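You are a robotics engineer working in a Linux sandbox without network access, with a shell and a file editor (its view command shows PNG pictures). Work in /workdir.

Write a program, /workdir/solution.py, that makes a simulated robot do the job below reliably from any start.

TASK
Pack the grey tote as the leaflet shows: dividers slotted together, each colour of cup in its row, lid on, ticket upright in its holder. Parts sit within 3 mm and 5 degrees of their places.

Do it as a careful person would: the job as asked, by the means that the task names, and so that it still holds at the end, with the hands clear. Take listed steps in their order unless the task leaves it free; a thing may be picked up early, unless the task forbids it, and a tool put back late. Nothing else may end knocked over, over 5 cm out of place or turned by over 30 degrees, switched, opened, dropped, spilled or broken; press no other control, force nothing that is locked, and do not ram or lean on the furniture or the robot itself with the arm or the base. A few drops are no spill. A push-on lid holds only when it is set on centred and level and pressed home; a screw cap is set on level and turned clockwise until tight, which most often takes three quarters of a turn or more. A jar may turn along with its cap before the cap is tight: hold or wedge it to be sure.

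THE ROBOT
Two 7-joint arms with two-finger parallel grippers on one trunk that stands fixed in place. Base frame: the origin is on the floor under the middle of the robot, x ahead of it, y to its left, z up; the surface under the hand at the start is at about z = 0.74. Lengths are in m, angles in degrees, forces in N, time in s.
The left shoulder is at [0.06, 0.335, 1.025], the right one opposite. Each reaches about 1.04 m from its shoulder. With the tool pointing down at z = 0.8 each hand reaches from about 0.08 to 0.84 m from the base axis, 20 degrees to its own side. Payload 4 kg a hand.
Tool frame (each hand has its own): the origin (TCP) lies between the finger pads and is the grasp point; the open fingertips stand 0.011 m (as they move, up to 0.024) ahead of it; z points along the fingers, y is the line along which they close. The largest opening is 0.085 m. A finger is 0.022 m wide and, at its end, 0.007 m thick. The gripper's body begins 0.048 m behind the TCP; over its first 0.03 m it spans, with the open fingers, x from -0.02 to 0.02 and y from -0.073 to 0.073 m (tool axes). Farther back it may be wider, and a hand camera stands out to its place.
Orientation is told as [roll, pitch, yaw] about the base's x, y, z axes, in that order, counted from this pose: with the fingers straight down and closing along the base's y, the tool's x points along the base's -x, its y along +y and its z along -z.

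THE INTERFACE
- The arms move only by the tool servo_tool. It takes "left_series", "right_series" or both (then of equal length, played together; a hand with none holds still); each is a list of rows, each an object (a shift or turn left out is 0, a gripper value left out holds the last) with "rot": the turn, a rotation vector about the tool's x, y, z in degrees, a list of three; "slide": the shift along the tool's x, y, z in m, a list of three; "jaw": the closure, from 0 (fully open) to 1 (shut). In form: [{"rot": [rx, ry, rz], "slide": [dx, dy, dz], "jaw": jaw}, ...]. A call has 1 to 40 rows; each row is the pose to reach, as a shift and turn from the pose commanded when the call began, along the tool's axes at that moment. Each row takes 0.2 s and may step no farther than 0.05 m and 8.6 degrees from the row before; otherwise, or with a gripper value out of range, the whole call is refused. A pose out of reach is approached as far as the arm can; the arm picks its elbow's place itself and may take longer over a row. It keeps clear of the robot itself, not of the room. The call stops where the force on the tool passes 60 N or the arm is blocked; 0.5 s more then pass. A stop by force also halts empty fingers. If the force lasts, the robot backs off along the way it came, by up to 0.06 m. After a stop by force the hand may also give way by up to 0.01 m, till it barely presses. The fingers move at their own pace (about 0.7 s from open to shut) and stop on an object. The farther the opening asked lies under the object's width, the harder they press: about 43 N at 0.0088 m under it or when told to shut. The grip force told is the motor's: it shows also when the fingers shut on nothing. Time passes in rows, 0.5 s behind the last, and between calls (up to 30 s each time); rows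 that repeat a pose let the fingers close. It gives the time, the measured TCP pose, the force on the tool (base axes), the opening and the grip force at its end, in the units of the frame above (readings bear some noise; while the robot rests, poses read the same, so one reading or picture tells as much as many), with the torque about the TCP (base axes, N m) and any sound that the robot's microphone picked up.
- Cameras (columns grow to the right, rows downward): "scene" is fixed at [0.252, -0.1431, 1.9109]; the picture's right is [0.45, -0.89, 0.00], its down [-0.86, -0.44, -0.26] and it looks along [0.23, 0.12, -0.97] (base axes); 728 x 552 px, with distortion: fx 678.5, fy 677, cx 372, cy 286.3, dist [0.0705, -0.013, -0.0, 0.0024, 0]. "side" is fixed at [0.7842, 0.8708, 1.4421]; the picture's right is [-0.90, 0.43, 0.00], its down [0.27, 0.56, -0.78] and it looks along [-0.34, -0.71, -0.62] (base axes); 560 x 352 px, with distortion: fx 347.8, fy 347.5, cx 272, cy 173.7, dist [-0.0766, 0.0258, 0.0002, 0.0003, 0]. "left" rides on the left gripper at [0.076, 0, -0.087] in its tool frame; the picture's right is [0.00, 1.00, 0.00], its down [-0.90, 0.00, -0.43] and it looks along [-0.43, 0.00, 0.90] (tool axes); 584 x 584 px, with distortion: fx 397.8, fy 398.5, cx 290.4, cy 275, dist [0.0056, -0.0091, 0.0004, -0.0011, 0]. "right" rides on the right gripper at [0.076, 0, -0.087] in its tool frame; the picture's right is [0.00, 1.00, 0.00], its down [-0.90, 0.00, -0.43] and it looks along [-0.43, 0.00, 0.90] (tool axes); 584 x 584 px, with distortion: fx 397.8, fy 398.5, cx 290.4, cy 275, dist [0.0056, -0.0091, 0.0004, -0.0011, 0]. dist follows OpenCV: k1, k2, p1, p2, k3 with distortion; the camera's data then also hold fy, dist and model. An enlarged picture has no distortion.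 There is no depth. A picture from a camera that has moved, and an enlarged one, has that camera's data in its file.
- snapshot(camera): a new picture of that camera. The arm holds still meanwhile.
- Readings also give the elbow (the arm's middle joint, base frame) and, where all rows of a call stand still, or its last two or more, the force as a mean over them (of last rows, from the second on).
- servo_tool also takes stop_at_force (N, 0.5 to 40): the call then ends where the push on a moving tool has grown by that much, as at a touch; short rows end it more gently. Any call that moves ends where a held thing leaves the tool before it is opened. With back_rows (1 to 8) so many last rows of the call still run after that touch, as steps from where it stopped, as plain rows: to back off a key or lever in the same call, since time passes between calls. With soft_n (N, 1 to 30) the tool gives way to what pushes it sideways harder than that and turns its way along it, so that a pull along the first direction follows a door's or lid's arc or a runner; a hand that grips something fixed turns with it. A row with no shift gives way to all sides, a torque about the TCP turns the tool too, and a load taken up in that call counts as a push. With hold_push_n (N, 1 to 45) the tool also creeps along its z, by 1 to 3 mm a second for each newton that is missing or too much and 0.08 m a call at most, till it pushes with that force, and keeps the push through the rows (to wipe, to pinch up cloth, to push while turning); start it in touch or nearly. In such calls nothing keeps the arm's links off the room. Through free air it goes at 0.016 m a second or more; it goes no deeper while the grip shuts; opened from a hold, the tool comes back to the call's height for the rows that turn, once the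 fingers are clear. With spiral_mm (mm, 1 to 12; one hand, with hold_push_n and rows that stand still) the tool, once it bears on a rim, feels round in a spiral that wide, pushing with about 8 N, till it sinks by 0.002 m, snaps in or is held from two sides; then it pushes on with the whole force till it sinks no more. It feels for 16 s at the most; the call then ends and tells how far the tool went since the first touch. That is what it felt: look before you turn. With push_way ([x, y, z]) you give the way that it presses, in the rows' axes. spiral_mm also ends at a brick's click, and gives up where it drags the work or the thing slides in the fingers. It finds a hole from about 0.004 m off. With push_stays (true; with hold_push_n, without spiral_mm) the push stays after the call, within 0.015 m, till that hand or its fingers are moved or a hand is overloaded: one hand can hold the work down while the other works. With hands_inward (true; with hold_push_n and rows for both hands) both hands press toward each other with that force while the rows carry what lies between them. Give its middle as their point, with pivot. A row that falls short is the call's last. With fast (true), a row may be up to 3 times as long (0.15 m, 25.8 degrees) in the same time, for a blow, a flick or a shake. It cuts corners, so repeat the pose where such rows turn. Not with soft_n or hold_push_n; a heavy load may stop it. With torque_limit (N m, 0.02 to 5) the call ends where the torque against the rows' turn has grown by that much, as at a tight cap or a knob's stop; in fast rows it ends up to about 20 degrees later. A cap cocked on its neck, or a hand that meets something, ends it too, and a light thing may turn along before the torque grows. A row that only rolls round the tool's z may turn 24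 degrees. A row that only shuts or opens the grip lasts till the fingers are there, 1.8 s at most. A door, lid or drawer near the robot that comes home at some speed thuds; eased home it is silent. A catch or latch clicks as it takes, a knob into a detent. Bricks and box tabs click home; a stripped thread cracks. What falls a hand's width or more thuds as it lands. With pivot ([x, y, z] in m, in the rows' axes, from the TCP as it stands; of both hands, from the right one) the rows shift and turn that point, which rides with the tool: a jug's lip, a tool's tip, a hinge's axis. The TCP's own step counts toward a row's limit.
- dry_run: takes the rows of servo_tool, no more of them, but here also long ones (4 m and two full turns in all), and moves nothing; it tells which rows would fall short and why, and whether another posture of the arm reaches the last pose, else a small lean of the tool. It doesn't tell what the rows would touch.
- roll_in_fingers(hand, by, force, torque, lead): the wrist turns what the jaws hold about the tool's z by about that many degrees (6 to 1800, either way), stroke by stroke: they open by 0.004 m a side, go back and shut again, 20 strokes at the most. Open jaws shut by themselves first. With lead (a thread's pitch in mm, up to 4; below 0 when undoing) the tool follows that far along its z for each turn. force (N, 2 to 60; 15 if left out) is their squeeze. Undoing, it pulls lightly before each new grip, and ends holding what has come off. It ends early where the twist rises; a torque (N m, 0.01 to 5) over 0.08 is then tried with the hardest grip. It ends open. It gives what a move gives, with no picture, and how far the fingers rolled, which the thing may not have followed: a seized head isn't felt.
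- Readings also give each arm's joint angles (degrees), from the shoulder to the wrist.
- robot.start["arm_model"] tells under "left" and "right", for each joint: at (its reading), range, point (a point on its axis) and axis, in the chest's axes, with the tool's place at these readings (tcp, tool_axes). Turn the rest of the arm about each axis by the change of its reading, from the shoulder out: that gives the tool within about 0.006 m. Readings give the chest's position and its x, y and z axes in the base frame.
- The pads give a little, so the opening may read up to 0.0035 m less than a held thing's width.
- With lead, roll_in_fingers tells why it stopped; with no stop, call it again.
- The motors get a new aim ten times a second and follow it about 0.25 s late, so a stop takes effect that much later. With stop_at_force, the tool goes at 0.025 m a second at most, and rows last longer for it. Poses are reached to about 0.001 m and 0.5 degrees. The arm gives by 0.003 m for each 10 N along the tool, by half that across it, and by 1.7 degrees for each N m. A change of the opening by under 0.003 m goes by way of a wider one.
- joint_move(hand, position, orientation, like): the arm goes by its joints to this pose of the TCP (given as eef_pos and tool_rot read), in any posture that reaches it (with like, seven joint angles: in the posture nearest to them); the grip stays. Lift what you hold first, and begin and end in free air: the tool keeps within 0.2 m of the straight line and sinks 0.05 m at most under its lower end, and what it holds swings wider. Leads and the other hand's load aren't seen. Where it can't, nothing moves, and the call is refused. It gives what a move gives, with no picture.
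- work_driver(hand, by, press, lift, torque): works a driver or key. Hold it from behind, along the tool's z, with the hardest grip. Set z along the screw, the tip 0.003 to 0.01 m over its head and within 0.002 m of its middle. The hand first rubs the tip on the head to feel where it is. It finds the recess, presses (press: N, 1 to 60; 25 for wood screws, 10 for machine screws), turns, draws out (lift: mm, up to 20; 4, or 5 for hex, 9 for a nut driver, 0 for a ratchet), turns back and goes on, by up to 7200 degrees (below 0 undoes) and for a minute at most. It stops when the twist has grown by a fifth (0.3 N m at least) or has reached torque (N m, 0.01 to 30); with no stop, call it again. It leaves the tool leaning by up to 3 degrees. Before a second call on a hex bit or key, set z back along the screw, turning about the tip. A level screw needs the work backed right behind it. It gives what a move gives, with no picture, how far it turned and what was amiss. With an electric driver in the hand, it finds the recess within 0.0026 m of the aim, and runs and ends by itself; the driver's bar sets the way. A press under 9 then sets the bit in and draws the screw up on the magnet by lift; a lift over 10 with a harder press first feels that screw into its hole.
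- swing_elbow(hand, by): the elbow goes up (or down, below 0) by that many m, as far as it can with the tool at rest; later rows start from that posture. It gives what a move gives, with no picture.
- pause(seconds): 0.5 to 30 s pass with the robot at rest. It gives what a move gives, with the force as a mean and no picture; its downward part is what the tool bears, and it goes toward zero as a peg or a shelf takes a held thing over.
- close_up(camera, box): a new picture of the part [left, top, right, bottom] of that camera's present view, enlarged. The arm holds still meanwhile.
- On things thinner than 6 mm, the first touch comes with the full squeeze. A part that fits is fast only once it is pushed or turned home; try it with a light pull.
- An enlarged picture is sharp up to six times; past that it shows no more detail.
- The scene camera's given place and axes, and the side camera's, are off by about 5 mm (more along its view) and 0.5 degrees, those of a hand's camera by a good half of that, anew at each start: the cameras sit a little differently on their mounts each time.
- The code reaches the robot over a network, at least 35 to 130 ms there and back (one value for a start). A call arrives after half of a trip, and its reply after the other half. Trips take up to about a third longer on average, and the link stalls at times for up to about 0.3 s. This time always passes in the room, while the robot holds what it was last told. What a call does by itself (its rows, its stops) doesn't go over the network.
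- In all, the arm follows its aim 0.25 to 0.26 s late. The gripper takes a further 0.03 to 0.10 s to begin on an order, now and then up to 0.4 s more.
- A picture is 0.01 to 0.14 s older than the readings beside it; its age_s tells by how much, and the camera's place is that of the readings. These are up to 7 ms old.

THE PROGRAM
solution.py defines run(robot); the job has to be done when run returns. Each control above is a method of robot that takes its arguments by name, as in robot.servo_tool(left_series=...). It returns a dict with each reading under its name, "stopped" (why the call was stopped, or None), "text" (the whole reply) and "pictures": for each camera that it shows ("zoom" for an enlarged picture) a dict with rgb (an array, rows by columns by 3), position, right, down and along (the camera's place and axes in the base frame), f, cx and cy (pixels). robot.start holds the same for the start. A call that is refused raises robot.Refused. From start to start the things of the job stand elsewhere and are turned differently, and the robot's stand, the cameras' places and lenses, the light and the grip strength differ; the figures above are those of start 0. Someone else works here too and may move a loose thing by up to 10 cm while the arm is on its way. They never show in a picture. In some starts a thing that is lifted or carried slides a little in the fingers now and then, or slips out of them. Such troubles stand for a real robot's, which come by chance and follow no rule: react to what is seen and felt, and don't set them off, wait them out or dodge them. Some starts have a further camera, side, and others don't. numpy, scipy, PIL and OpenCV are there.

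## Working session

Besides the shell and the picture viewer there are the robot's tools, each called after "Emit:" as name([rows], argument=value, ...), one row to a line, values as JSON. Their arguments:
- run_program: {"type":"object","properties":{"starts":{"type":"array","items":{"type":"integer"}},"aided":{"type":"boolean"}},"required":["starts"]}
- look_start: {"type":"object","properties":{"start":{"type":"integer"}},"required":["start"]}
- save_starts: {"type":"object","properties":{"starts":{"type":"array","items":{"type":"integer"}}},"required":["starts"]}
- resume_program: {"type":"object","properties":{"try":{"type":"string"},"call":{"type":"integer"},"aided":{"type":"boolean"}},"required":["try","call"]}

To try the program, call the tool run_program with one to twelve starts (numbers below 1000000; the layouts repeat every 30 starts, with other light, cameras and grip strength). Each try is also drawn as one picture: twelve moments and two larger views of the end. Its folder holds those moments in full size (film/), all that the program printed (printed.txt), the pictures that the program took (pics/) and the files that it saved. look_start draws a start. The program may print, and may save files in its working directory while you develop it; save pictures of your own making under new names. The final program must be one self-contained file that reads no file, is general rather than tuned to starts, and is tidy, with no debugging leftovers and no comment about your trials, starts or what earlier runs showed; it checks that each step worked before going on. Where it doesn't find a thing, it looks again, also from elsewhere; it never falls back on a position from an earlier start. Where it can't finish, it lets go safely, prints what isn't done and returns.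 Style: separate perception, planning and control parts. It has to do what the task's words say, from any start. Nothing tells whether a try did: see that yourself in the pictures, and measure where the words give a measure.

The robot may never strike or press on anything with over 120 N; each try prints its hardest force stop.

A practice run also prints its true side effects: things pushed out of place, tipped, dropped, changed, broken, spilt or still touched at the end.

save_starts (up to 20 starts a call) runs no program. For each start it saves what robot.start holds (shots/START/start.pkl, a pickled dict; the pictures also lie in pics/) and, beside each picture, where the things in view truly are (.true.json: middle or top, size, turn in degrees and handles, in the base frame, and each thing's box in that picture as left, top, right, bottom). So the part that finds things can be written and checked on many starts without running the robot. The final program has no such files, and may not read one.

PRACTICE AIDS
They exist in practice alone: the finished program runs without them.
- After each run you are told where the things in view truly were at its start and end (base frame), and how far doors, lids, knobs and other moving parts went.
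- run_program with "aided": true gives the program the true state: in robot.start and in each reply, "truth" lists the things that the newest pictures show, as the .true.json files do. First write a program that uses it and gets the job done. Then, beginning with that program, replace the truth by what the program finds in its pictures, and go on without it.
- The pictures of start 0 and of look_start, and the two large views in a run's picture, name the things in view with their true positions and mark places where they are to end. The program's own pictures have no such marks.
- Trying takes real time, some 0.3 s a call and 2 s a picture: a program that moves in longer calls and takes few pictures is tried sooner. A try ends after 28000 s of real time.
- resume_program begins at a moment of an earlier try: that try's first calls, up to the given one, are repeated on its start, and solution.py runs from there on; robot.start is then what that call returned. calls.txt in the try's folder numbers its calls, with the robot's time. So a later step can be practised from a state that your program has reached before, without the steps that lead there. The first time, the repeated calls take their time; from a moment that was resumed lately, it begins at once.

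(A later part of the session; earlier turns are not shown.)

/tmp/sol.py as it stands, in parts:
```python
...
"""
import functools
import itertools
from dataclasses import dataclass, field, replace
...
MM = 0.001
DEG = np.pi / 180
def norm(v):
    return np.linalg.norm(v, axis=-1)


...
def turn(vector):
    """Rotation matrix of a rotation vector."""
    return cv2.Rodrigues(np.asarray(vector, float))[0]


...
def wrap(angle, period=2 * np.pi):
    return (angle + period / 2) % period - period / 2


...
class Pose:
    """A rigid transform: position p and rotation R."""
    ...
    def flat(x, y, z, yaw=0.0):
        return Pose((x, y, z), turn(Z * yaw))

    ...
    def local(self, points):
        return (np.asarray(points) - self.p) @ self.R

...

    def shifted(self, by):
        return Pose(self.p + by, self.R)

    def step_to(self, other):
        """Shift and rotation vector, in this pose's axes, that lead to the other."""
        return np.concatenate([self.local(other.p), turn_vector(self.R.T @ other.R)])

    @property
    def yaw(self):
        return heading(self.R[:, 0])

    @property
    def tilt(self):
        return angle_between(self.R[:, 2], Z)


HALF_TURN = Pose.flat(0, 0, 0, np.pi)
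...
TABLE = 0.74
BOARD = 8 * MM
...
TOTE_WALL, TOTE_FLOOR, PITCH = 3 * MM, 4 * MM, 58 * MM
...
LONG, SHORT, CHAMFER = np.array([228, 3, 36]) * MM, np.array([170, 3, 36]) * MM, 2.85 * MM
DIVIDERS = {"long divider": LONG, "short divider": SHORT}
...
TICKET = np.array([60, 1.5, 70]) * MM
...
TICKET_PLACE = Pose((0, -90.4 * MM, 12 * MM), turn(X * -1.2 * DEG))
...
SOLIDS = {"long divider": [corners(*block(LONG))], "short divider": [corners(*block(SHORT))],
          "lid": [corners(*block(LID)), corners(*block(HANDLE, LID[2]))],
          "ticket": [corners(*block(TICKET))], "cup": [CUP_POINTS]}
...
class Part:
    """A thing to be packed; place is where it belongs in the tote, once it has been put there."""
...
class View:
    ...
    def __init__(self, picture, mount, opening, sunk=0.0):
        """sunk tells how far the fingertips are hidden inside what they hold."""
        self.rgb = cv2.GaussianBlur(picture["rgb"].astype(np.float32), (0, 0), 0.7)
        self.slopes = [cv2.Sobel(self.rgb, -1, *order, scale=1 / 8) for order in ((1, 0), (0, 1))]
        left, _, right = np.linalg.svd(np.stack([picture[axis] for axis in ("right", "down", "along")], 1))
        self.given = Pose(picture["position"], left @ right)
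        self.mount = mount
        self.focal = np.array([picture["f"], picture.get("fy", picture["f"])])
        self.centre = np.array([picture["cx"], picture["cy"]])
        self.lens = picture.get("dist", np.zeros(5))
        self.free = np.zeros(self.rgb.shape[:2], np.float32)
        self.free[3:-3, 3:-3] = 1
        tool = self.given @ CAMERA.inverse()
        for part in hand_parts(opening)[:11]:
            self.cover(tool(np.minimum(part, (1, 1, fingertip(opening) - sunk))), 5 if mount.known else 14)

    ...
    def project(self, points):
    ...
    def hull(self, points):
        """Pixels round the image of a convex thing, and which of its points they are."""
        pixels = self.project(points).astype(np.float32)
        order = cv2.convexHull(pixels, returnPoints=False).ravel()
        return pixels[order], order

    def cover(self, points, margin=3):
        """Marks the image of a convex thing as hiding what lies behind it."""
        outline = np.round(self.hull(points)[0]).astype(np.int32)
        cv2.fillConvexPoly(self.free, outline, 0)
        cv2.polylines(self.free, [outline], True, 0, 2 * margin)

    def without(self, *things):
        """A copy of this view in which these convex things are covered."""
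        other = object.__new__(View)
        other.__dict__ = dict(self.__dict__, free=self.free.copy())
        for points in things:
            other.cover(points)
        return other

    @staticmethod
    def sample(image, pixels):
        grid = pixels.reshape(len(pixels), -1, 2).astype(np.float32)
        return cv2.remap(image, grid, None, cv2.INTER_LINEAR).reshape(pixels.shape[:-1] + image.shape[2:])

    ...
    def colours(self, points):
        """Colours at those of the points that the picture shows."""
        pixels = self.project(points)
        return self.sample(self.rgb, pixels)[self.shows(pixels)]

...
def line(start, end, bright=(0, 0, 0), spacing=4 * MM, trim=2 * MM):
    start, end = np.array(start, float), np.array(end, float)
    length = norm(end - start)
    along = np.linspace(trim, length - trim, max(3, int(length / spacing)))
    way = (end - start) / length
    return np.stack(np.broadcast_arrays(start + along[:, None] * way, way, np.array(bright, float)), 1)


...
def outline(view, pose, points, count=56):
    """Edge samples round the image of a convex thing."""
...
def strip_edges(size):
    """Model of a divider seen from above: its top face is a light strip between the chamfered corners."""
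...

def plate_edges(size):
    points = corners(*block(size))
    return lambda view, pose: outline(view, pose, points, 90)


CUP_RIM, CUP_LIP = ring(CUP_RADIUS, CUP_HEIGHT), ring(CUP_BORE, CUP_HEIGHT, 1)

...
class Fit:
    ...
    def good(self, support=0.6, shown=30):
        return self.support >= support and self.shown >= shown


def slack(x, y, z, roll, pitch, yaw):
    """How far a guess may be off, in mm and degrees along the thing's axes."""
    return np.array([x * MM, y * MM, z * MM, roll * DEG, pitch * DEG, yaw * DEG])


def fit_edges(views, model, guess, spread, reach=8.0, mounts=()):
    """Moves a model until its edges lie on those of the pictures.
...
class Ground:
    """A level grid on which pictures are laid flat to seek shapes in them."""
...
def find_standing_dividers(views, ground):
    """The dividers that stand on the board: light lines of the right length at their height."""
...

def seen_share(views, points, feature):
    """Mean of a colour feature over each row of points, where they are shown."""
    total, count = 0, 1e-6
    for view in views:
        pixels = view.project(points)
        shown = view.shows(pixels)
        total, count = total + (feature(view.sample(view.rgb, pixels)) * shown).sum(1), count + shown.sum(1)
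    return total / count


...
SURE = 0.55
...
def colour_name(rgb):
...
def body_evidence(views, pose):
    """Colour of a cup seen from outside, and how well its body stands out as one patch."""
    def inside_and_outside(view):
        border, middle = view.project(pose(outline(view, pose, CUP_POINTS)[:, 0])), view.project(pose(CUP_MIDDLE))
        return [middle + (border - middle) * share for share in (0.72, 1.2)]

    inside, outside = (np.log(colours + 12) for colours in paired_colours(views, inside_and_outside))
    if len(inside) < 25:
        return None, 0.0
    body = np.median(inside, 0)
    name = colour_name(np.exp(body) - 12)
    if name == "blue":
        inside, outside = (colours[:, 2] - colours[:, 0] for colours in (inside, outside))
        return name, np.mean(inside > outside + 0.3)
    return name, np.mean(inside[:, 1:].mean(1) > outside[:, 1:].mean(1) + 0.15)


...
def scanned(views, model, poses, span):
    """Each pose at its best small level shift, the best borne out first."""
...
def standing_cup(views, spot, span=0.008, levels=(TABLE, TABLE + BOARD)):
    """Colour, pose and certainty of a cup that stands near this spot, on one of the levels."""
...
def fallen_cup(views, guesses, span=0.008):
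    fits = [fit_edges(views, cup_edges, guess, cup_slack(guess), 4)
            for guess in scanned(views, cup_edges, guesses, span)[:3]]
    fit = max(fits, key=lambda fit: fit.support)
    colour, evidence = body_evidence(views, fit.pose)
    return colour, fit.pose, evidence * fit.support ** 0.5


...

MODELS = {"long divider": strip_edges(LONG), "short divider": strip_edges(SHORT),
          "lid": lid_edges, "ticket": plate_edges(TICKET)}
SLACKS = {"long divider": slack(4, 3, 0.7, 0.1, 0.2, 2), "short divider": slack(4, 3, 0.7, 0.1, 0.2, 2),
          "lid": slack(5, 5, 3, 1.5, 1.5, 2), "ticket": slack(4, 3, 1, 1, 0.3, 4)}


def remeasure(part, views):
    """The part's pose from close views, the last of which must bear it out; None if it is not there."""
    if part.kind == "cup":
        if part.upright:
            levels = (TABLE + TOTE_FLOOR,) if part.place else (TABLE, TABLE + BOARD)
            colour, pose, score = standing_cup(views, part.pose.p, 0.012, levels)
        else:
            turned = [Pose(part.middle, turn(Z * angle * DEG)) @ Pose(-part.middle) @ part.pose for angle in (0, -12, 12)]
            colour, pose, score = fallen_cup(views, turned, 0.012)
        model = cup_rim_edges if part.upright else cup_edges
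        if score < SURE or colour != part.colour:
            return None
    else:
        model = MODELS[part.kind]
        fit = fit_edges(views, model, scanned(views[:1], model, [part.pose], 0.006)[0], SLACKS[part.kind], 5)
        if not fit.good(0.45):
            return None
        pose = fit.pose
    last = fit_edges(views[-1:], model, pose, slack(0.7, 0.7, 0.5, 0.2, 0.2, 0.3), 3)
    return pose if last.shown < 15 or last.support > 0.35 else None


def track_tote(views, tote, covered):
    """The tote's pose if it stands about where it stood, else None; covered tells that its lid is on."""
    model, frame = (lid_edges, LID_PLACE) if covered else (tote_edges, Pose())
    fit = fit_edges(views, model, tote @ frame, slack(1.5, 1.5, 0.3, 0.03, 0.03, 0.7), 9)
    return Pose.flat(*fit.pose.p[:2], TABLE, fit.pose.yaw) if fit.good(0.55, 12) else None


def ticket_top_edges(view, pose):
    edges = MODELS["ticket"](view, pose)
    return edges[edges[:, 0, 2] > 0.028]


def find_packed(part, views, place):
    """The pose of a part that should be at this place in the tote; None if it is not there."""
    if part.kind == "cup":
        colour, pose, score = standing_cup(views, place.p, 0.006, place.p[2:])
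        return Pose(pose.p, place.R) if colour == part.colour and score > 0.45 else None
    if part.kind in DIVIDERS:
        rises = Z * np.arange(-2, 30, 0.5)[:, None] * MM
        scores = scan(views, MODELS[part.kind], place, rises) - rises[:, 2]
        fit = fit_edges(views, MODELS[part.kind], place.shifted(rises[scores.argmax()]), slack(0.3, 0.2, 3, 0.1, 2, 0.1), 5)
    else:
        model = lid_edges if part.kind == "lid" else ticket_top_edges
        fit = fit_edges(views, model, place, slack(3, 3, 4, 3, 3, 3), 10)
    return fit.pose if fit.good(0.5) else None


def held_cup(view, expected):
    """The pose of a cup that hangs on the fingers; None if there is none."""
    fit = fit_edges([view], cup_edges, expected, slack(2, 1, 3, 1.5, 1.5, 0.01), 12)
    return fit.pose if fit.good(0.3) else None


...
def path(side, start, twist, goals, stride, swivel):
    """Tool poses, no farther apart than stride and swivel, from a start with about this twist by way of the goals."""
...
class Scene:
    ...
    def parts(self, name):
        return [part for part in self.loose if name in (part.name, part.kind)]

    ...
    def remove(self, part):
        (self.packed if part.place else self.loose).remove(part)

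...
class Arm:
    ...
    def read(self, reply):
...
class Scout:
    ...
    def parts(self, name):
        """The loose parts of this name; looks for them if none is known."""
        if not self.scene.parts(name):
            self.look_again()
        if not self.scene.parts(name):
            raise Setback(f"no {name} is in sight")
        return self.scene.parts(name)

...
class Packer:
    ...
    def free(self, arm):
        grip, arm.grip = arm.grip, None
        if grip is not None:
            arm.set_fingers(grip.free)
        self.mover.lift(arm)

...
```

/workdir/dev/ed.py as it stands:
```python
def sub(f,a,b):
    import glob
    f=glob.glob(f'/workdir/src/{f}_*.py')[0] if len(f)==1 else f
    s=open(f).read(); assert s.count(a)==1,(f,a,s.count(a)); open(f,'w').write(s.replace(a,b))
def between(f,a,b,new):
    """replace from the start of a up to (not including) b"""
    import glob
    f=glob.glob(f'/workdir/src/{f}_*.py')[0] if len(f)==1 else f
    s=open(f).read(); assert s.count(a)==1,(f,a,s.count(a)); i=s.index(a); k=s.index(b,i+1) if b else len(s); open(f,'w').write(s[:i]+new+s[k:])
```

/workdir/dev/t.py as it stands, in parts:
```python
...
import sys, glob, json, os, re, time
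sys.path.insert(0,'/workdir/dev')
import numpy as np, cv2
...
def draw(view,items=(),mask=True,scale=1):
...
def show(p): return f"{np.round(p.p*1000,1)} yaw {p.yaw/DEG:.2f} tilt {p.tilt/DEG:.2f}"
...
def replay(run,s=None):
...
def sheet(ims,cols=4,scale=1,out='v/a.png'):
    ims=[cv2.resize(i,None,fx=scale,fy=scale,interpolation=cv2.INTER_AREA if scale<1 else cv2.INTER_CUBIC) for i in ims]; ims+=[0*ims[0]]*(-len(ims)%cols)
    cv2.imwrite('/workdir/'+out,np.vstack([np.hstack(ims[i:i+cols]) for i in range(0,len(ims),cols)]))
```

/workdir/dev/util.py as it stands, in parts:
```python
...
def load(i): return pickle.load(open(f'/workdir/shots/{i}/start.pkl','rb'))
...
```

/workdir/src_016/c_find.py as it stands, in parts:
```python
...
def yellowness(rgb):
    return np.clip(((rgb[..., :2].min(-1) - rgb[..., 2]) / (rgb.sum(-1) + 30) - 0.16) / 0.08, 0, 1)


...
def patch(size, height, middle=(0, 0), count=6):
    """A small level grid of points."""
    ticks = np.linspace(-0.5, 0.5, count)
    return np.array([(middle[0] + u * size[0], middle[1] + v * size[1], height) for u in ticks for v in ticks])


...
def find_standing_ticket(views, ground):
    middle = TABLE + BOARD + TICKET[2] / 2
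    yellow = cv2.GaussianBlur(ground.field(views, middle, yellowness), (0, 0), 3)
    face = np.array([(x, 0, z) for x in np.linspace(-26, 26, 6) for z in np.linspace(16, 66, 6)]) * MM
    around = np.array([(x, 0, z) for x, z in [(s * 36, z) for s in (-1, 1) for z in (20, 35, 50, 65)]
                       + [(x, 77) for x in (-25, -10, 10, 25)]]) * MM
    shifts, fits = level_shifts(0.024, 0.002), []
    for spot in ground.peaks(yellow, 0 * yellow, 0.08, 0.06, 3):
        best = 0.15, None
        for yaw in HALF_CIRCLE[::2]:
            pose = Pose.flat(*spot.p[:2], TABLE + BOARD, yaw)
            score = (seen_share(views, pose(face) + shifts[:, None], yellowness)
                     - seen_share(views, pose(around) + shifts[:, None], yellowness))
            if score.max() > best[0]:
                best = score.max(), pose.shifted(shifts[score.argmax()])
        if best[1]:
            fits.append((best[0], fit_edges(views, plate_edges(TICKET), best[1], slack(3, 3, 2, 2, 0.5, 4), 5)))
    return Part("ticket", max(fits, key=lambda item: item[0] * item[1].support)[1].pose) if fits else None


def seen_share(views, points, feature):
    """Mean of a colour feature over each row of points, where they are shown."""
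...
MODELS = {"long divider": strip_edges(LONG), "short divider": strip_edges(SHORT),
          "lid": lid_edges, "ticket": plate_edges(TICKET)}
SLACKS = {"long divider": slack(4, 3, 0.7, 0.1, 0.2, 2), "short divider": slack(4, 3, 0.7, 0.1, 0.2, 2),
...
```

```bash
cd /workdir && python3 - <<'E'
import sys; sys.path.insert(0,'dev')
from ed import *
# --- views
sub('b','''        self.rgb = cv2.GaussianBlur(picture["rgb"].astype(np.float32), (0, 0), 0.7)
        self.slopes = [cv2.Sobel(self.rgb, -1, *order, scale=1 / 8) for order in ((1, 0), (0, 1))]
''','''        self.paint(picture["rgb"])
''')
sub('b','''    @property
    def camera(self):''','''    def paint(self, rgb):
        self.rgb = cv2.GaussianBlur(rgb.astype(np.float32), (0, 0), 0.7)
        self.slopes = [cv2.Sobel(self.rgb, -1, *order, scale=1 / 8) for order in ((1, 0), (0, 1))]

    @property
    def camera(self):''')
sub('b','''        other = object.__new__(View)
        other.__dict__ = dict(self.__dict__, free=self.free.copy())
        for points in things:
            other.cover(points)
        return other
''','''        other = copy.copy(self)
        other.free = self.free.copy()
        for points in things:
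            other.cover(points)
        return other

    def silhouette(self, feature, points):
        """A copy of this view that shows only a convex patch of some colour, the one near these points."""
        near, drawn = np.zeros((2,) + self.free.shape, np.uint8)
        cv2.fillConvexPoly(near, np.round(self.hull(points)[0]).astype(np.int32), 1)
        count, labels = cv2.connectedComponents(cv2.morphologyEx(
            (feature(self.rgb) > 0.5).astype(np.uint8), cv2.MORPH_OPEN, np.ones((3, 3))))
        sizes = np.bincount(labels[near > 0], minlength=count) * (np.arange(count) > 0)
        if sizes.max() > 30:
            cv2.fillConvexPoly(drawn, cv2.convexHull(np.argwhere(labels == sizes.argmax())[:, ::-1].astype(np.int32)), 100)
        other = copy.copy(self)
        other.paint(np.dstack([drawn] * 3))
        return other
''')
sub('a','import functools\n','import copy\nimport functools\n')
between('b','def plate_edges(size):','CUP_RIM, CUP_LIP','''def ticket_edges(view, pose):
    return outline(view, pose, SOLIDS["ticket"][0], 90)


def ticket_top_edges(view, pose):
    """The edges of the ticket that stand out over the lid."""
    edges = outline(view, pose, SOLIDS["ticket"][0], 150)
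    return edges[edges[:, 0, 2] > 0.052]


''')
# --- finders
sub('c','''            fits.append((best[0], fit_edges(views, plate_edges(TICKET), best[1], slack(3, 3, 2, 2, 0.5, 4), 5)))
    return Part("ticket", max(fits, key=lambda item: item[0] * item[1].support)[1].pose) if fits else None
''','''            fits.append((best[0], fit_ticket(views, ticket_edges, best[1], slack(5, 5, 1, 2, 0.3, 5))))
    return Part("ticket", max(fits, key=lambda item: item[0] * item[1].support)[1].pose) if fits else None


def fit_ticket(views, model, guess, spread):
    """Fits the ticket to its yellow patch, as its print and the wood have edges of their own."""
    return fit_edges([view.silhouette(yellowness, guess(SOLIDS["ticket"][0])) for view in views], model, guess, spread, 20)


def ticket_edge_on(view, pose):
    """The pose of a ticket seen edge-on from its -x side, moved along and across to fit; None if it is not there."""
    across = np.arange(-4, 4.1, 0.25)[:, None, None] * MM * Y
    top = seen_share([view], pose(patch((0.012, 0), TICKET[2], (-0.02, 0)) + across), yellowness)
    if top.max() < 0.5:
        return None
    aside = (across[:, 0].T @ (top - top.max() / 2).clip(0)) / (top - top.max() / 2).clip(0).sum()
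    along, ends = np.arange(-20, 20, 0.1) * MM, []
    for height in (0, TICKET[2]):
        corner = aside + (-TICKET[0] / 2, 0, height)
        pixels = view.project(pose(corner + along[:, None, None] * X + across[:, 0]))
        ends.append(along[np.argmax(yellowness(view.sample(view.rgb, pixels)).max(1) > 0.5)])
    return pose @ Pose(aside + X * max(ends))
''')
E
cat > /tmp/a.py <<'E'
import sys; sys.path.insert(0,'/workdir/dev')
open('/workdir/src/z_tmp.py','w').write('')
import os; os.remove('/workdir/src/z_tmp.py')
import re
s=open('/workdir/src/c_find.py').read()
s=s.replace('"ticket": plate_edges(TICKET)}','"ticket": ticket_edges}')
s=re.sub(r'def ticket_top_edges.*?\n\n\n','',s,flags=re.S); open('/workdir/src/c_find.py','w').write(s)
from t import *
import pickle
K=np.array([1e3]*3+[57.3]*3)
for s in (120,122,126,127,128):
    R=replay('016',s); data=pickle.load(open(f'runs/016_start{s}/data.pkl','rb'))
    ok=lambda e: any(q[0]=='lid' for q in e['scene']['packed'])
    for i,e in enumerate(data[:-2]):
        if ok(e) and e['tag'].endswith('take/close_views') and data[i+1]['tag'].endswith('take/close_views') and any(q[0]=='ticket' for q in e['scene']['loose']):
            vs=[R[i],R[i+1]]; tk=vs[0].scene.parts('ticket')[0]
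            f=fit_ticket(vs,ticket_edges,tk.pose,slack(8,8,1,3,.3,6)); print(s,i,show(f.pose),f'{f.support:.2f} {f.shown}',tk.pose.step_to(f.pose)*K)
            if data[i+2]['tag'].endswith('/take'):
                v=R[i+2]; p=f.pose if f.pose.local(v.camera.p)[0]<0 else f.pose@HALF_TURN
                r=ticket_edge_on(v,p); print('     edge-on',r and p.step_to(r)*K)
        if e['load'] and e['load'][0]=='ticket' and e['tag'].endswith('bring'):
            v=R[i]; p=v.tool@v.load.pose; r=ticket_edge_on(v,p); print('     held',i,r and (p.step_to(r)*K)[:2])
        if ok(e) and e['tag'].endswith('inspect/close_views') and data[i+1]['tag'].endswith('inspect/close_views') and any(q[0]=='ticket' for q in e['scene']['packed']):
            vs=[R[i],R[i+1]]; p=vs[0].scene.tote@TICKET_PLACE; f=fit_ticket(vs,ticket_top_edges,p,slack(3,1,8,3,3,1)); print(s,i,'packed',f'{f.support:.2f} {f.shown}',p.step_to(f.pose)*K)
E
python3 /tmp/a.py
```

```text
120 88 [386.2 255.9 748.5] yaw 89.20 tilt 0.72 0.78 180 [ 1.1   0.43 -1.21 -0.03 -0.03 -0.07]
     edge-on [ 9.4  -0.23  0.    0.    0.    0.  ]
     held 91 [-7.1  -0.35]
     held 92 [-7.   -0.61]
     held 94 [18.3   0.19]
     held 95 [-6.7  -0.46]
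     held 97 [18.2  -0.49]
     held 98 [-7.1 -0.4]
     held 100 [-7.4  -0.24]
     held 102 [-7.7  0.1]
120 104 [385.2 257.3 748.4] yaw 88.65 tilt 0.89 0.76 180 [ 0.12 -0.33  0.01  0.06  0.01  0.15]
     edge-on [ 0.7  -0.48  0.    0.    0.    0.  ]
     held 107 None
     held 108 None
     held 109 None
122 123 [440.8 259.7 749.1] yaw 90.03 tilt 0.85 0.66 180 [ 1.01 -1.33  0.1   0.11 -0.07  0.28]
     edge-on [ 6.3  -0.14  0.    0.    0.    0.  ]
     held 126 [-4.5  -0.48]
     held 127 [-3.5  -0.27]
     held 128 [-3.8  -0.37]
     held 129 [-1.   -0.62]
     held 131 [-5.8  -0.61]
     held 132 [-2.6  -0.53]
     held 134 [-1.3  -0.03]
122 135 [441.2 260.3 746. ] yaw 90.73 tilt 0.63 0.78 180 [ 1.14  0.   -3.99  1.13 -0.03  0.33]
     edge-on [9.5  0.39 0.   0.   0.   0.  ]
122 145 [441.8 259.2 747. ] yaw 90.47 tilt 1.20 0.65 180 [-0.12  0.55  0.55 -1.03 -0.04  0.02]
     edge-on [ 8.6  -1.87 -0.    0.    0.    0.  ]
     held 148 [ 0.9  -0.08]
     held 150 [15.6  -0.51]
     held 152 [17.   -0.46]
122 154 [442.5 259.8 761.8] yaw 90.60 tilt 0.22 0.00 180 [0. 0. 0. 0. 0. 0.]
122 170 [352.3 359.5 748. ] yaw 162.93 tilt 0.70 0.00 180 [0. 0. 0. 0. 0. 0.]
122 179 [323.5 435.9 748.1] yaw 108.79 tilt 0.81 0.00 180 [0. 0. 0. 0. 0. 0.]
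126 108 [488.2 158.4 748.7] yaw 88.99 tilt 0.10 0.73 180 [ 0.99  0.32 -1.04  0.5   0.05  0.22]
     edge-on None
     held 111 [2.2  0.96]
     held 112 [2.6 1.2]
127 97 [344.4 298.  750.1] yaw 91.86 tilt 1.83 0.64 180 [-0.95  4.24  1.9  -1.8  -0.04  3.26]
     edge-on [ 4.9   0.23 -0.    0.    0.    0.  ]
127 107 [346.1 298.4 750.1] yaw 92.40 tilt 3.01 0.72 180 [-0.25 -0.49 -0.59  0.18  0.08 -0.25]
     edge-on [11.9 -0.3  0.   0.   0.   0. ]
127 110 [345.  299.1 749.2] yaw 92.13 tilt 3.18 0.00 180 [0. 0. 0. 0. 0. 0.]
127 119 [475.5 252.7 748.7] yaw 135.47 tilt 0.29 0.02 180 [-0.35 -3.37  0.05  0.44  0.01  0.08]
127 128 [480.5 275.2 747.9] yaw 14.21 tilt 7.32 0.24 180 [ 2.7   0.92  0.15  6.   -0.   -0.29]
127 137 [512.6 256.8 747.2] yaw 139.58 tilt 0.81 0.07 180 [-1.85  2.2  -0.07  0.54  0.03  0.66]
128 112 [350.8 200.9 748.8] yaw 93.13 tilt 0.36 0.82 180 [ 0.76  0.04 -2.16  0.24 -0.   -0.01]
128 121 [350.6 201.1 749. ] yaw 93.30 tilt 0.17 0.80 180 [ 1.   -0.4  -2.28  0.35 -0.05  0.34]
     edge-on [10.1   0.29 -0.    0.    0.    0.  ]
     held 124 [4.7  1.11]
     held 125 [5.9  0.84]
     held 126 [9.6  0.92]
```

```bash
cd /workdir && cat > /tmp/a.py <<'E'
import sys; sys.path.insert(0,'/workdir/dev')
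from t import *
ims=[]
for s,idx in ((120,(90,91,94,107)),(122,(126,129,148,150)),(126,(110,111)),(128,(123,124,126))):
    R=replay('016',s)
    for i in idx:
        v=R[i]; p=v.tool@v.load.pose if v.load else v.scene.parts('ticket')[0].pose
        if p.local(v.camera.p)[0]>0: p=p@HALF_TURN
        c=v.project(p([(-.03,0,0),(-.03,0,.07)])); k=4
        im=draw(v,[],False,k)
        for q in c:
            q=((q+.5)*k).astype(int); cv2.line(im,(q[0]-50,q[1]),(q[0]-30,q[1]),(0,0,255),2)
        x=int(c[0,0]*k); y=max(0,int(c[0,1]*k)-220); ims.append(im[y:y+760,x-70:x+70]); cv2.putText(ims[-1],f'{s} {i}',(2,20),0,.6,(255,255,255),2)
sheet(ims,13,0.95)
E
python3 /tmp/a.py
```

```text
(no output)
```

View /workdir/v/a.png

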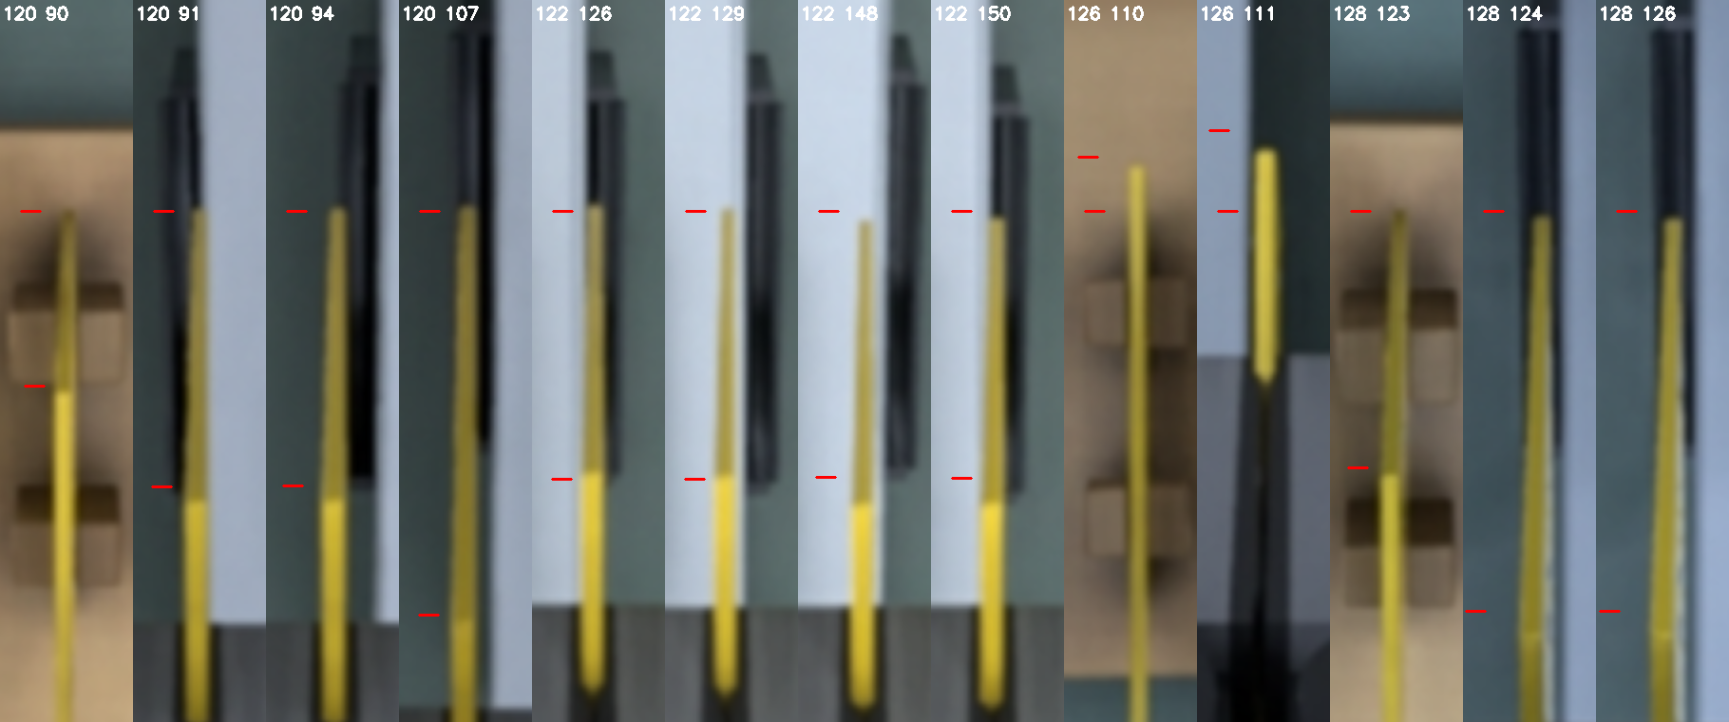

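```bash
cd /workdir && cat > /tmp/a.py <<'E'
import sys; sys.path.insert(0,'/workdir/dev')
from t import *
import pickle
num=lambda s: np.array([float(x) for x in re.findall(r'-?\d+\.?\d*',s)])
for s in (120,122,126,128):
    L=open(f'runs/016_start{s}/log.txt').read().split('\n'); data=pickle.load(open(f'runs/016_start{s}/data.pkl','rb'))
    i0=[i for i,l in enumerate(L) if 'STEP the lid' in l][0]; i1=[i for i,l in enumerate(L) if 'STEP the ticket' in l][0]
    def tote(l): a=num(l.split('TOTE')[1]); return Pose.flat(a[0]/1e3,a[1]/1e3,.74,a[3]*DEG)
    T0=tote([l for l in L[:i0] if 'TOTE' in l][-1]); print('==',s,show(T0))
    held=[e for e in data if e['load'] and e['load'][0]=='ticket']; prev=None
    for l in L[i0:]:
        if 'TOTE' in l: T=tote(l); print('   tote',(T0.step_to(T)*[1e3,1e3,0,0,0,57.3])[[0,1,5]], 'lid' if l in L[i0:i1] else '')
        if 'look' in l and 'bring' in l: e=data[int(l.split('look')[1].split()[0])]; cur=e
        if 'LOWER' in l and l in L[i1:] and prev and "'stop_at_force': 4" in prev:
            p=num(prev.split('}')[1].split(']')[0])/1e3; b=Pose(p,cur['R'])(cur['load'][1]); print('      bottom at',T0.local(b)*1e3,l.split(']')[1],prev.split(' F ')[1][:18])
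        prev=l
E
python3 /tmp/a.py | head -70
```

```text
== 120 [483.8  58.4 740. ] yaw 95.80 tilt 0.00
   tote [ 0.04 -0.61  0.  ] lid
   tote [1.11 0.09 0.4 ] 
      bottom at [  3.08 -91.03  34.16]  LOWER left 8.2 [-0.7  0.   0.5] S
   tote [-0.26 -0.58  0.  ] 
   tote [ 1.32  1.07 -0.1 ] 
      bottom at [  3.92 -90.33  34.27]  LOWER left 8.3 [ 0.6 -0.5  0.3] S
   tote [-0.14 -0.39  0.  ] 
   tote [1.17 0.59 0.  ] 
      bottom at [ -2.25 -90.69  33.97]  LOWER left 8.0 [-0.3 -0.4  1.3] S
   tote [ 0.05 -0.51  0.  ] 
   tote [-0.25 -0.48  0.  ] 
   tote [-0.32 -0.17  0.  ] 
      bottom at [188.09  76.07  24.  ]  LOWER left 15.0 [-0.5  0.3  0.7] S
      bottom at [189.88  77.89  10.3 ]  LOWER left 1.3 [ 1.  -0.4  1.1]  
   tote [0.88 0.72 0.1 ] 
      bottom at [  1.42 -90.77  34.21]  LOWER left 8.2 [-0.2 -0.9  0.5] S
   tote [0.88 0.72 0.2 ] 
      bottom at [  2.7  -89.96  34.52]  LOWER left 8.5 [0.3 0.3 1.9] STOP
   tote [1.23 1.18 0.2 ] 
      bottom at [  1.43 -89.81  25.33]  LOWER left -0.7 [ 0.9 -1.4  0.2]  
   tote [-0.12  1.82  0.1 ] 
== 122 [612.5  51.  740. ] yaw -101.90 tilt 0.00
   tote [1.12 1.97 0.  ] lid
   tote [1.29 2.11 0.2 ] 
      bottom at [ -0.05 -88.72  59.76]  LOWER left 33.8 [-0.2  0.7  1.4] S
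   tote [1.53 1.45 0.3 ] 
      bottom at [  4.82 -89.73  35.76]  LOWER left 9.8 [ 0.  -0.3  1.4] S
   tote [0.8  2.01 0.  ] 
      bottom at [ -2.02 -91.84  35.37]  LOWER left 9.4 [0.3 0.  0.7] STOP
   tote [1.88 1.73 0.  ] 
   tote [1.72 2.   0.2 ] 
      bottom at [  7.01 -89.89  35.67]  LOWER left 9.7 [-0.9 -0.2  0.9] S
   tote [1.66 2.29 0.1 ] 
   tote [1.47 1.74 0.1 ] 
      bottom at [ -2.87 -90.2   35.37]  LOWER left 9.4 [-0.1  0.6  1.6] S
      bottom at [-168.25 -212.74    9.97]  LOWER left 1.5 [-0.5 -0.7  0.9] S
   tote [0.03 2.77 0.1 ] 
   tote [1.88 1.73 0.  ] 
   tote [1.4  1.62 0.  ] 
   tote [1.66 2.29 0.  ] 
      bottom at [-150.71 -208.57   23.73]  LOWER left 15.1 [0.  0.1 0.5] STOP
      bottom at [-150.57 -206.81   23.63]  LOWER left 15.0 [ 0.4  0.1 -1. ] S
      bottom at [-152.15 -207.55   23.73]  LOWER left 15.1 [-0.5  0.   0.7] S
   tote [ 1.38 -0.22  0.  ] 
   tote [ 2.87  1.42 -0.2 ] 
   tote [1.15 2.8  0.  ] 
   tote [1.19 2.09 0.1 ] 
== 126 [688.8 -47.2 740. ] yaw 78.90 tilt 0.00
   tote [ 0.67 -0.28  0.  ] lid
   tote [-1.29 -2.8   0.  ] lid
   tote [-1.44 -2.52  0.  ] 
      bottom at [ -0.12 -95.19  35.67]  LOWER left 9.6 [ 0.1 -0.2  1.3] S
   tote [-1.22 -2.07  0.  ] 
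      bottom at [  0.04 -92.49  25.04]  LOWER left -1.0 [-1.5  1.1 -0.4]  
   tote [-1.71 -1.66  0.  ] 
== 128 [533.7  -3.8 740. ] yaw -146.30 tilt 0.00
   tote [0.78 0.8  0.  ] lid
   tote [0.89 0.61 0.  ] 
   tote [1.89 1.39 0.2 ] 
      bottom at [  2.62 -90.18  34.73]  LOWER left 8.7 [-0.4  0.   1.1] S
   tote [1.78 1.58 0.2 ] 
      bottom at [  4.74 -89.52  34.83]  LOWER left 8.8 [ 0.5 -0.1  0.3] S
   tote [2.19 1.3  0.  ] 
      bottom at [ -1.29 -90.95  26.13]  LOWER left 0.1 [ 0.8 -0.1  0.8]  
   tote [1.25 0.97 0.  ] 
```

```bash
cd /workdir && python3 - <<'E'
import sys; sys.path.insert(0,'dev')
from ed import *
between('c','def fit_ticket(','def seen_share(','''def fit_ticket(views, model, guess, spread):
    """Fits the ticket to its yellow patch first, as its print and the wood have edges of their own."""
    patches = [view.silhouette(yellowness, guess(SOLIDS["ticket"][0])) for view in views]
    rough = fit_edges(patches, model, guess, spread, 20)
    return replace(rough, pose=fit_edges(views, model, rough.pose, slack(0.5, 0.5, 0.5, 0.5, 0.2, 0.5), 2).pose)


''')
between('c','MODELS = {','def track_tote','''MODELS = {"long divider": strip_edges(LONG), "short divider": strip_edges(SHORT),
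          "lid": lid_edges, "ticket": ticket_edges}


def remeasure_cup(cup, views):
    if cup.upright:
        levels = (TABLE + TOTE_FLOOR,) if cup.place else (TABLE, TABLE + BOARD)
        colour, pose, score = standing_cup(views, cup.pose.p, 0.012, levels)
    else:
        turned = [Pose(cup.middle, turn(Z * angle * DEG)) @ Pose(-cup.middle) @ cup.pose for angle in (0, -12, 12)]
        colour, pose, score = fallen_cup(views, turned, 0.012)
    return pose if colour == cup.colour and score > (SURE if cup.upright else SURE / 2) else None


def remeasure_divider(divider, views):
    """The first view has to show the divider whole, since only its ends tell where its middle is."""
    guess, model = divider.pose, MODELS[divider.kind]
    if not divider.place:
        seen = [part.pose for part in find_standing_dividers(views[:1], Ground(guess.p, (0.25, 0.25)))
                if part.kind == divider.kind and (np.abs(guess.local(part.pose.p)) < (0.08, 0.01, 1)).all()]
        if not seen:
            return None
        guess = Pose.flat(*seen[0].p, guess.yaw + wrap(seen[0].yaw - guess.yaw, np.pi))
    fit = fit_edges(views, model, guess, slack(4, 3, 0.7, 0.1, 0.2, 2), 5)
    return fit.pose if fit.good(0.45) else None


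def remeasure_lid(lid, views):
    fit = fit_edges(views, lid_edges, scanned(views[:1], lid_edges, [lid.pose], 0.008)[0], slack(5, 5, 3, 1.5, 1.5, 2), 6)
    return fit.pose if fit.good(0.45) else None


def remeasure_ticket(ticket, views):
    """The first two views have to show its faces."""
    fit = fit_ticket(views[:2], ticket_top_edges if ticket.place else ticket_edges, ticket.pose, slack(8, 8, 1, 3, 0.3, 6))
    return fit.pose if fit.good(0.4) else None


def remeasure(part, views):
    """The part's pose from close views, the last of which must bear it out; None if it is not there."""
    pose = {"cup": remeasure_cup, "lid": remeasure_lid, "ticket": remeasure_ticket}.get(
        part.kind, remeasure_divider)(part, views)
    model = MODELS.get(part.kind, cup_rim_edges if part.upright else cup_edges)
    last = pose and fit_edges(views[-1:], model, pose, slack(0.7, 0.7, 0.5, 0.2, 0.2, 0.3), 3)
    return pose if last and (last.shown < 15 or last.support > 0.35) else None


''')
sub('c','''    else:
        model = lid_edges if part.kind == "lid" else ticket_top_edges
        fit = fit_edges(views, model, place, slack(3, 3, 4, 3, 3, 3), 10)
    return fit.pose if fit.good(0.5) else None
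''','''    elif part.kind == "lid":
        fit = fit_edges(views, lid_edges, place, slack(3, 3, 4, 3, 3, 3), 10)
    else:
        fit = fit_ticket(views, ticket_top_edges, place, slack(2, 1, 8, 3, 3, 1))
    return fit.pose if fit.good(0.45) else None
''')
sub('c','''    """The pose of a cup that hangs on the fingers; None if there is none."""
    fit = fit_edges([view], cup_edges, expected, slack(2, 1, 3, 1.5, 1.5, 0.01), 12)
    return fit.pose if fit.good(0.3) else None
''','''    """The pose of a cup that hangs on the fingers, as far as it can be made out."""
    fit = fit_edges([view], cup_edges, expected, slack(2, 1, 3, 1.5, 1.5, 0.01), 12)
    return fit.pose if fit.good(0.3) else expected
''')
sub('c','''    return name, np.mean(inside[:, 1:].mean(1) > outside[:, 1:].mean(1) + 0.15)
''','''    gain = inside - outside
    greener = (gain[:, 1] - gain[:, 0] > 0.25) & (name == "green")
    return name, np.mean(greener | (gain[:, 1:].mean(1) > 0.15))
''')
sub('c','''    if name == "blue":
        inside, outside = (colours[:, 2] - colours[:, 0] for colours in (inside, outside))
        return name, np.mean(inside > outside + 0.3)
    gain = inside - outside
''','''    gain = inside - outside
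    if name == "blue":
        return name, np.mean(gain[:, 2] - gain[:, 0] > 0.3)
''')
sub('c','''    body = np.median(inside, 0)
    name = colour_name(np.exp(body) - 12)
''','''    name = colour_name(np.exp(np.median(inside, 0)) - 12)
''')
E
cat > /tmp/a.py <<'E'
import sys; sys.path.insert(0,'/workdir/dev')
from t import *
import pickle
K=np.array([1e3]*3+[57.3]*3)
# replay every take of run 016 through remeasure
res={}
for s in (120,121,122,125,126,127,128,129,131,132):
    R=replay('016',s); data=pickle.load(open(f'runs/016_start{s}/data.pkl','rb'))
    for i,e in enumerate(data):
        if e['tag'].endswith('/take'):
            k=i
            while data[k-1]['tag'].endswith('take/close_views'): k-=1
            vs=[R[j] for j in range(k,i+1)]; v=vs[-1]
            cands=v.scene.loose+v.scene.packed
            p=min(cands,key=lambda p:norm((p.middle-v.tool.p)[:2])+(0 if (p.kind!='cup')==(len(vs)>1 and (v.opening<0.05)) else 1)+(.02 if p.place else 0))
            r=remeasure(p,vs); d=r and p.pose.step_to(r)*K
            key=p.kind+('' if p.upright else ' lying'); res.setdefault(key,[]).append(r is not None)
            if r is None or p.kind=='ticket' or (p.kind in DIVIDERS and abs(d[0])>.7): print(s,i,p.name,p.upright,bool(p.place),show(p.pose),d)
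print({k:(sum(v),len(v)) for k,v in res.items()})
E
time python3 /tmp/a.py
```

```text
120 24 long divider True False [466.7 364.9 747.8] yaw 89.39 tilt 0.07 [-1.03  0.87  0.7  -0.   -0.05  0.02]
120 28 short divider True False [439.8 364.1 747.7] yaw 89.38 tilt 0.01 [ 0.84  1.02  0.77 -0.    0.03  0.05]
120 32 short divider True False [413.8 401.8 747.6] yaw 89.32 tilt 0.00 [ 1.27  0.6   0.57 -0.    0.01  0.01]
120 90 ticket True False [385.4 255.6 748.3] yaw 89.17 tilt 0.64 [ 0.06 -0.22  0.   -0.17 -0.03  0.05]
120 106 ticket True False [384.9 257.1 748.3] yaw 88.62 tilt 1.02 None
121 43 blue cup True False [ 420.1 -350.9  740.5] yaw 0.00 tilt 0.03 None
122 42 short divider True False [468.  405.4 746.4] yaw 90.21 tilt 0.06 [ 0.75  0.5   1.9   0.   -0.09 -0.05]
122 125 ticket True False [441.1 259.5 749.8] yaw 89.75 tilt 0.20 [ 0.08  0.38 -0.12  0.45 -0.01  0.34]
122 137 ticket True False [439.7 260.9 749.5] yaw 90.10 tilt 0.99 [-0.66 -1.89 -3.89  1.74 -0.11  0.4 ]
122 147 ticket True False [441.2 258.8 747.3] yaw 90.42 tilt 0.18 [ 0.26 -0.7  -0.31 -0.77 -0.07 -0.01]
125 32 short divider True False [557.4 353.8 748.4] yaw 90.25 tilt 0.03 [-0.85 -0.28 -0.12 -0.   -0.04 -0.22]
125 43 blue cup True False [ 553.2 -114.1  744.8] yaw 0.00 tilt 0.01 None
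126 30 short divider True False [542.4 266.2 748.5] yaw 88.78 tilt 0.01 [ 0.78  0.26 -0.3  -0.   -0.   -0.06]
126 110 ticket True False [487.7 158.5 748.8] yaw 88.72 tilt 0.63 [-0.03 -0.32  0.03  1.15  0.04  0.15]
127 49 blue cup False False [ 329.2 -229.9  764. ] yaw 179.90 tilt 86.83 None
127 99 ticket True False [342.6 297.5 749.1] yaw 89.88 tilt 0.56 [ 0.39 -1.72  1.69 -1.53 -0.06  2.26]
127 109 ticket True False [345.  299.1 749.2] yaw 92.16 tilt 3.18 [-0.5  -0.93  1.7   0.06  0.03  0.01]
128 32 short divider True False [369.1 349.1 748.4] yaw -86.96 tilt 0.00 [-0.77  0.14 -0.02  0.   -0.02 -0.05]
128 123 ticket True False [350.5 200.8 749. ] yaw 93.18 tilt 0.52 [ 0.03  0.05 -0.04  0.05 -0.02  0.03]
129 24 long divider True False [530.1 456.5 747.6] yaw 87.01 tilt 0.04 [ 5.83 -0.46  0.8  -0.   -0.03 -0.06]
129 64 green cup False False [584.1 -30.  761.6] yaw 89.12 tilt 88.13 None
129 91 green cup False False [584.  -29.2 762.1] yaw 105.53 tilt 86.45 None
132 20 long divider True False [478.1 502.5 747.3] yaw 85.66 tilt 0.03 [12.53 -0.18  1.12 -0.    0.02 -0.04]
132 28 long divider True False [503.  482.4 747.4] yaw 85.70 tilt 0.01 [30.38 -0.2   1.11  0.    0.03  0.08]
132 36 long divider True False [502.6 491.  768.2] yaw -94.47 tilt 0.32 [-19.25   0.84 -20.25   0.1   -0.28  -0.07]
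132 44 long divider True False [503.6 503.9 778.4] yaw -94.24 tilt 0.10 [ -9.38   0.38 -29.93  -0.     0.12  -0.05]
132 46 long divider True False [503.8 509.7 778.3] yaw -94.21 tilt 0.10 [ -3.26   0.67 -29.94  -0.     0.08  -0.07]
132 48 long divider True False [504.4 519.7 778.2] yaw -94.20 tilt 0.10 [  6.56   0.71 -29.8   -0.     0.11  -0.08]
132 50 long divider True False [504.9 524.7 778.2] yaw -94.22 tilt 0.10 [ 11.73   0.43 -29.88  -0.     0.09  -0.03]
{'long divider': (25, 25), 'short divider': (25, 25), 'cup': (94, 96), 'cup lying': (38, 41), 'lid': (6, 6), 'ticket': (8, 9)}
real	0m38.111s
user	0m37.328s
sys	0m0.804s
```

```bash
cd /workdir && cat > /tmp/a.py <<'E'
import sys; sys.path.insert(0,'/workdir/dev')
from t import *
ims=[]
for s,i,name,n in ((120,106,'ticket',2),(121,43,'blue cup',0),(125,43,'blue cup',0),(127,49,'blue cup',1),(129,64,'green cup',1),(129,91,'green cup',1)):
    R=replay('016',s); vs=[R[j] for j in range(i-n,i+1)]; v=vs[-1]
    p=min(v.scene.parts(name),key=lambda p:norm((p.middle-v.tool.p)[:2]))
    pose=(remeasure_cup if p.kind=='cup' else remeasure_ticket)(p,vs); model=MODELS.get(p.kind,cup_rim_edges if p.upright else cup_edges)
    last=fit_edges(vs[-1:],model,pose or p.pose,slack(0.7, 0.7, 0.5, 0.2, 0.2, 0.3),3); print(s,i,pose and show(pose),last.support,last.shown)
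    if p.kind=='cup' and not p.upright:
        r=fallen_cup(vs,[p.pose],.012); print('  ',r[0],show(r[1]),r[2])
    c=np.clip(v.project(p.middle).astype(int),140,444)
    ims.append(draw(v,[(pose or p.pose,model)],False,2)[2*c[1]-280:2*c[1]+280,2*c[0]-280:2*c[0]+280])
sheet(ims,3,0.8)
E
python3 /tmp/a.py
```

```text
120 106 [384.9 257.1 748.3] yaw 88.64 tilt 1.02 0.2777777777777778 90
121 43 None 0.1206896551724138 58
125 43 None 0.0 58
127 49 [ 329.1 -229.8  763.9] yaw 179.87 tilt 86.78 0.30357142857142855 56
   blue [ 329.1 -229.8  763.9] yaw 179.87 tilt 86.78 0.6633666339888148
129 64 [584.1 -29.9 760.8] yaw 89.17 tilt 88.09 0.2037037037037037 108
   green [584.1 -29.9 760.8] yaw 89.17 tilt 88.09 0.5947320184591441
129 91 [584.1 -29.2 761.8] yaw 105.40 tilt 86.41 0.308411214953271 107
   green [584.1 -29.2 761.8] yaw 105.40 tilt 86.41 0.6462504172942646
```

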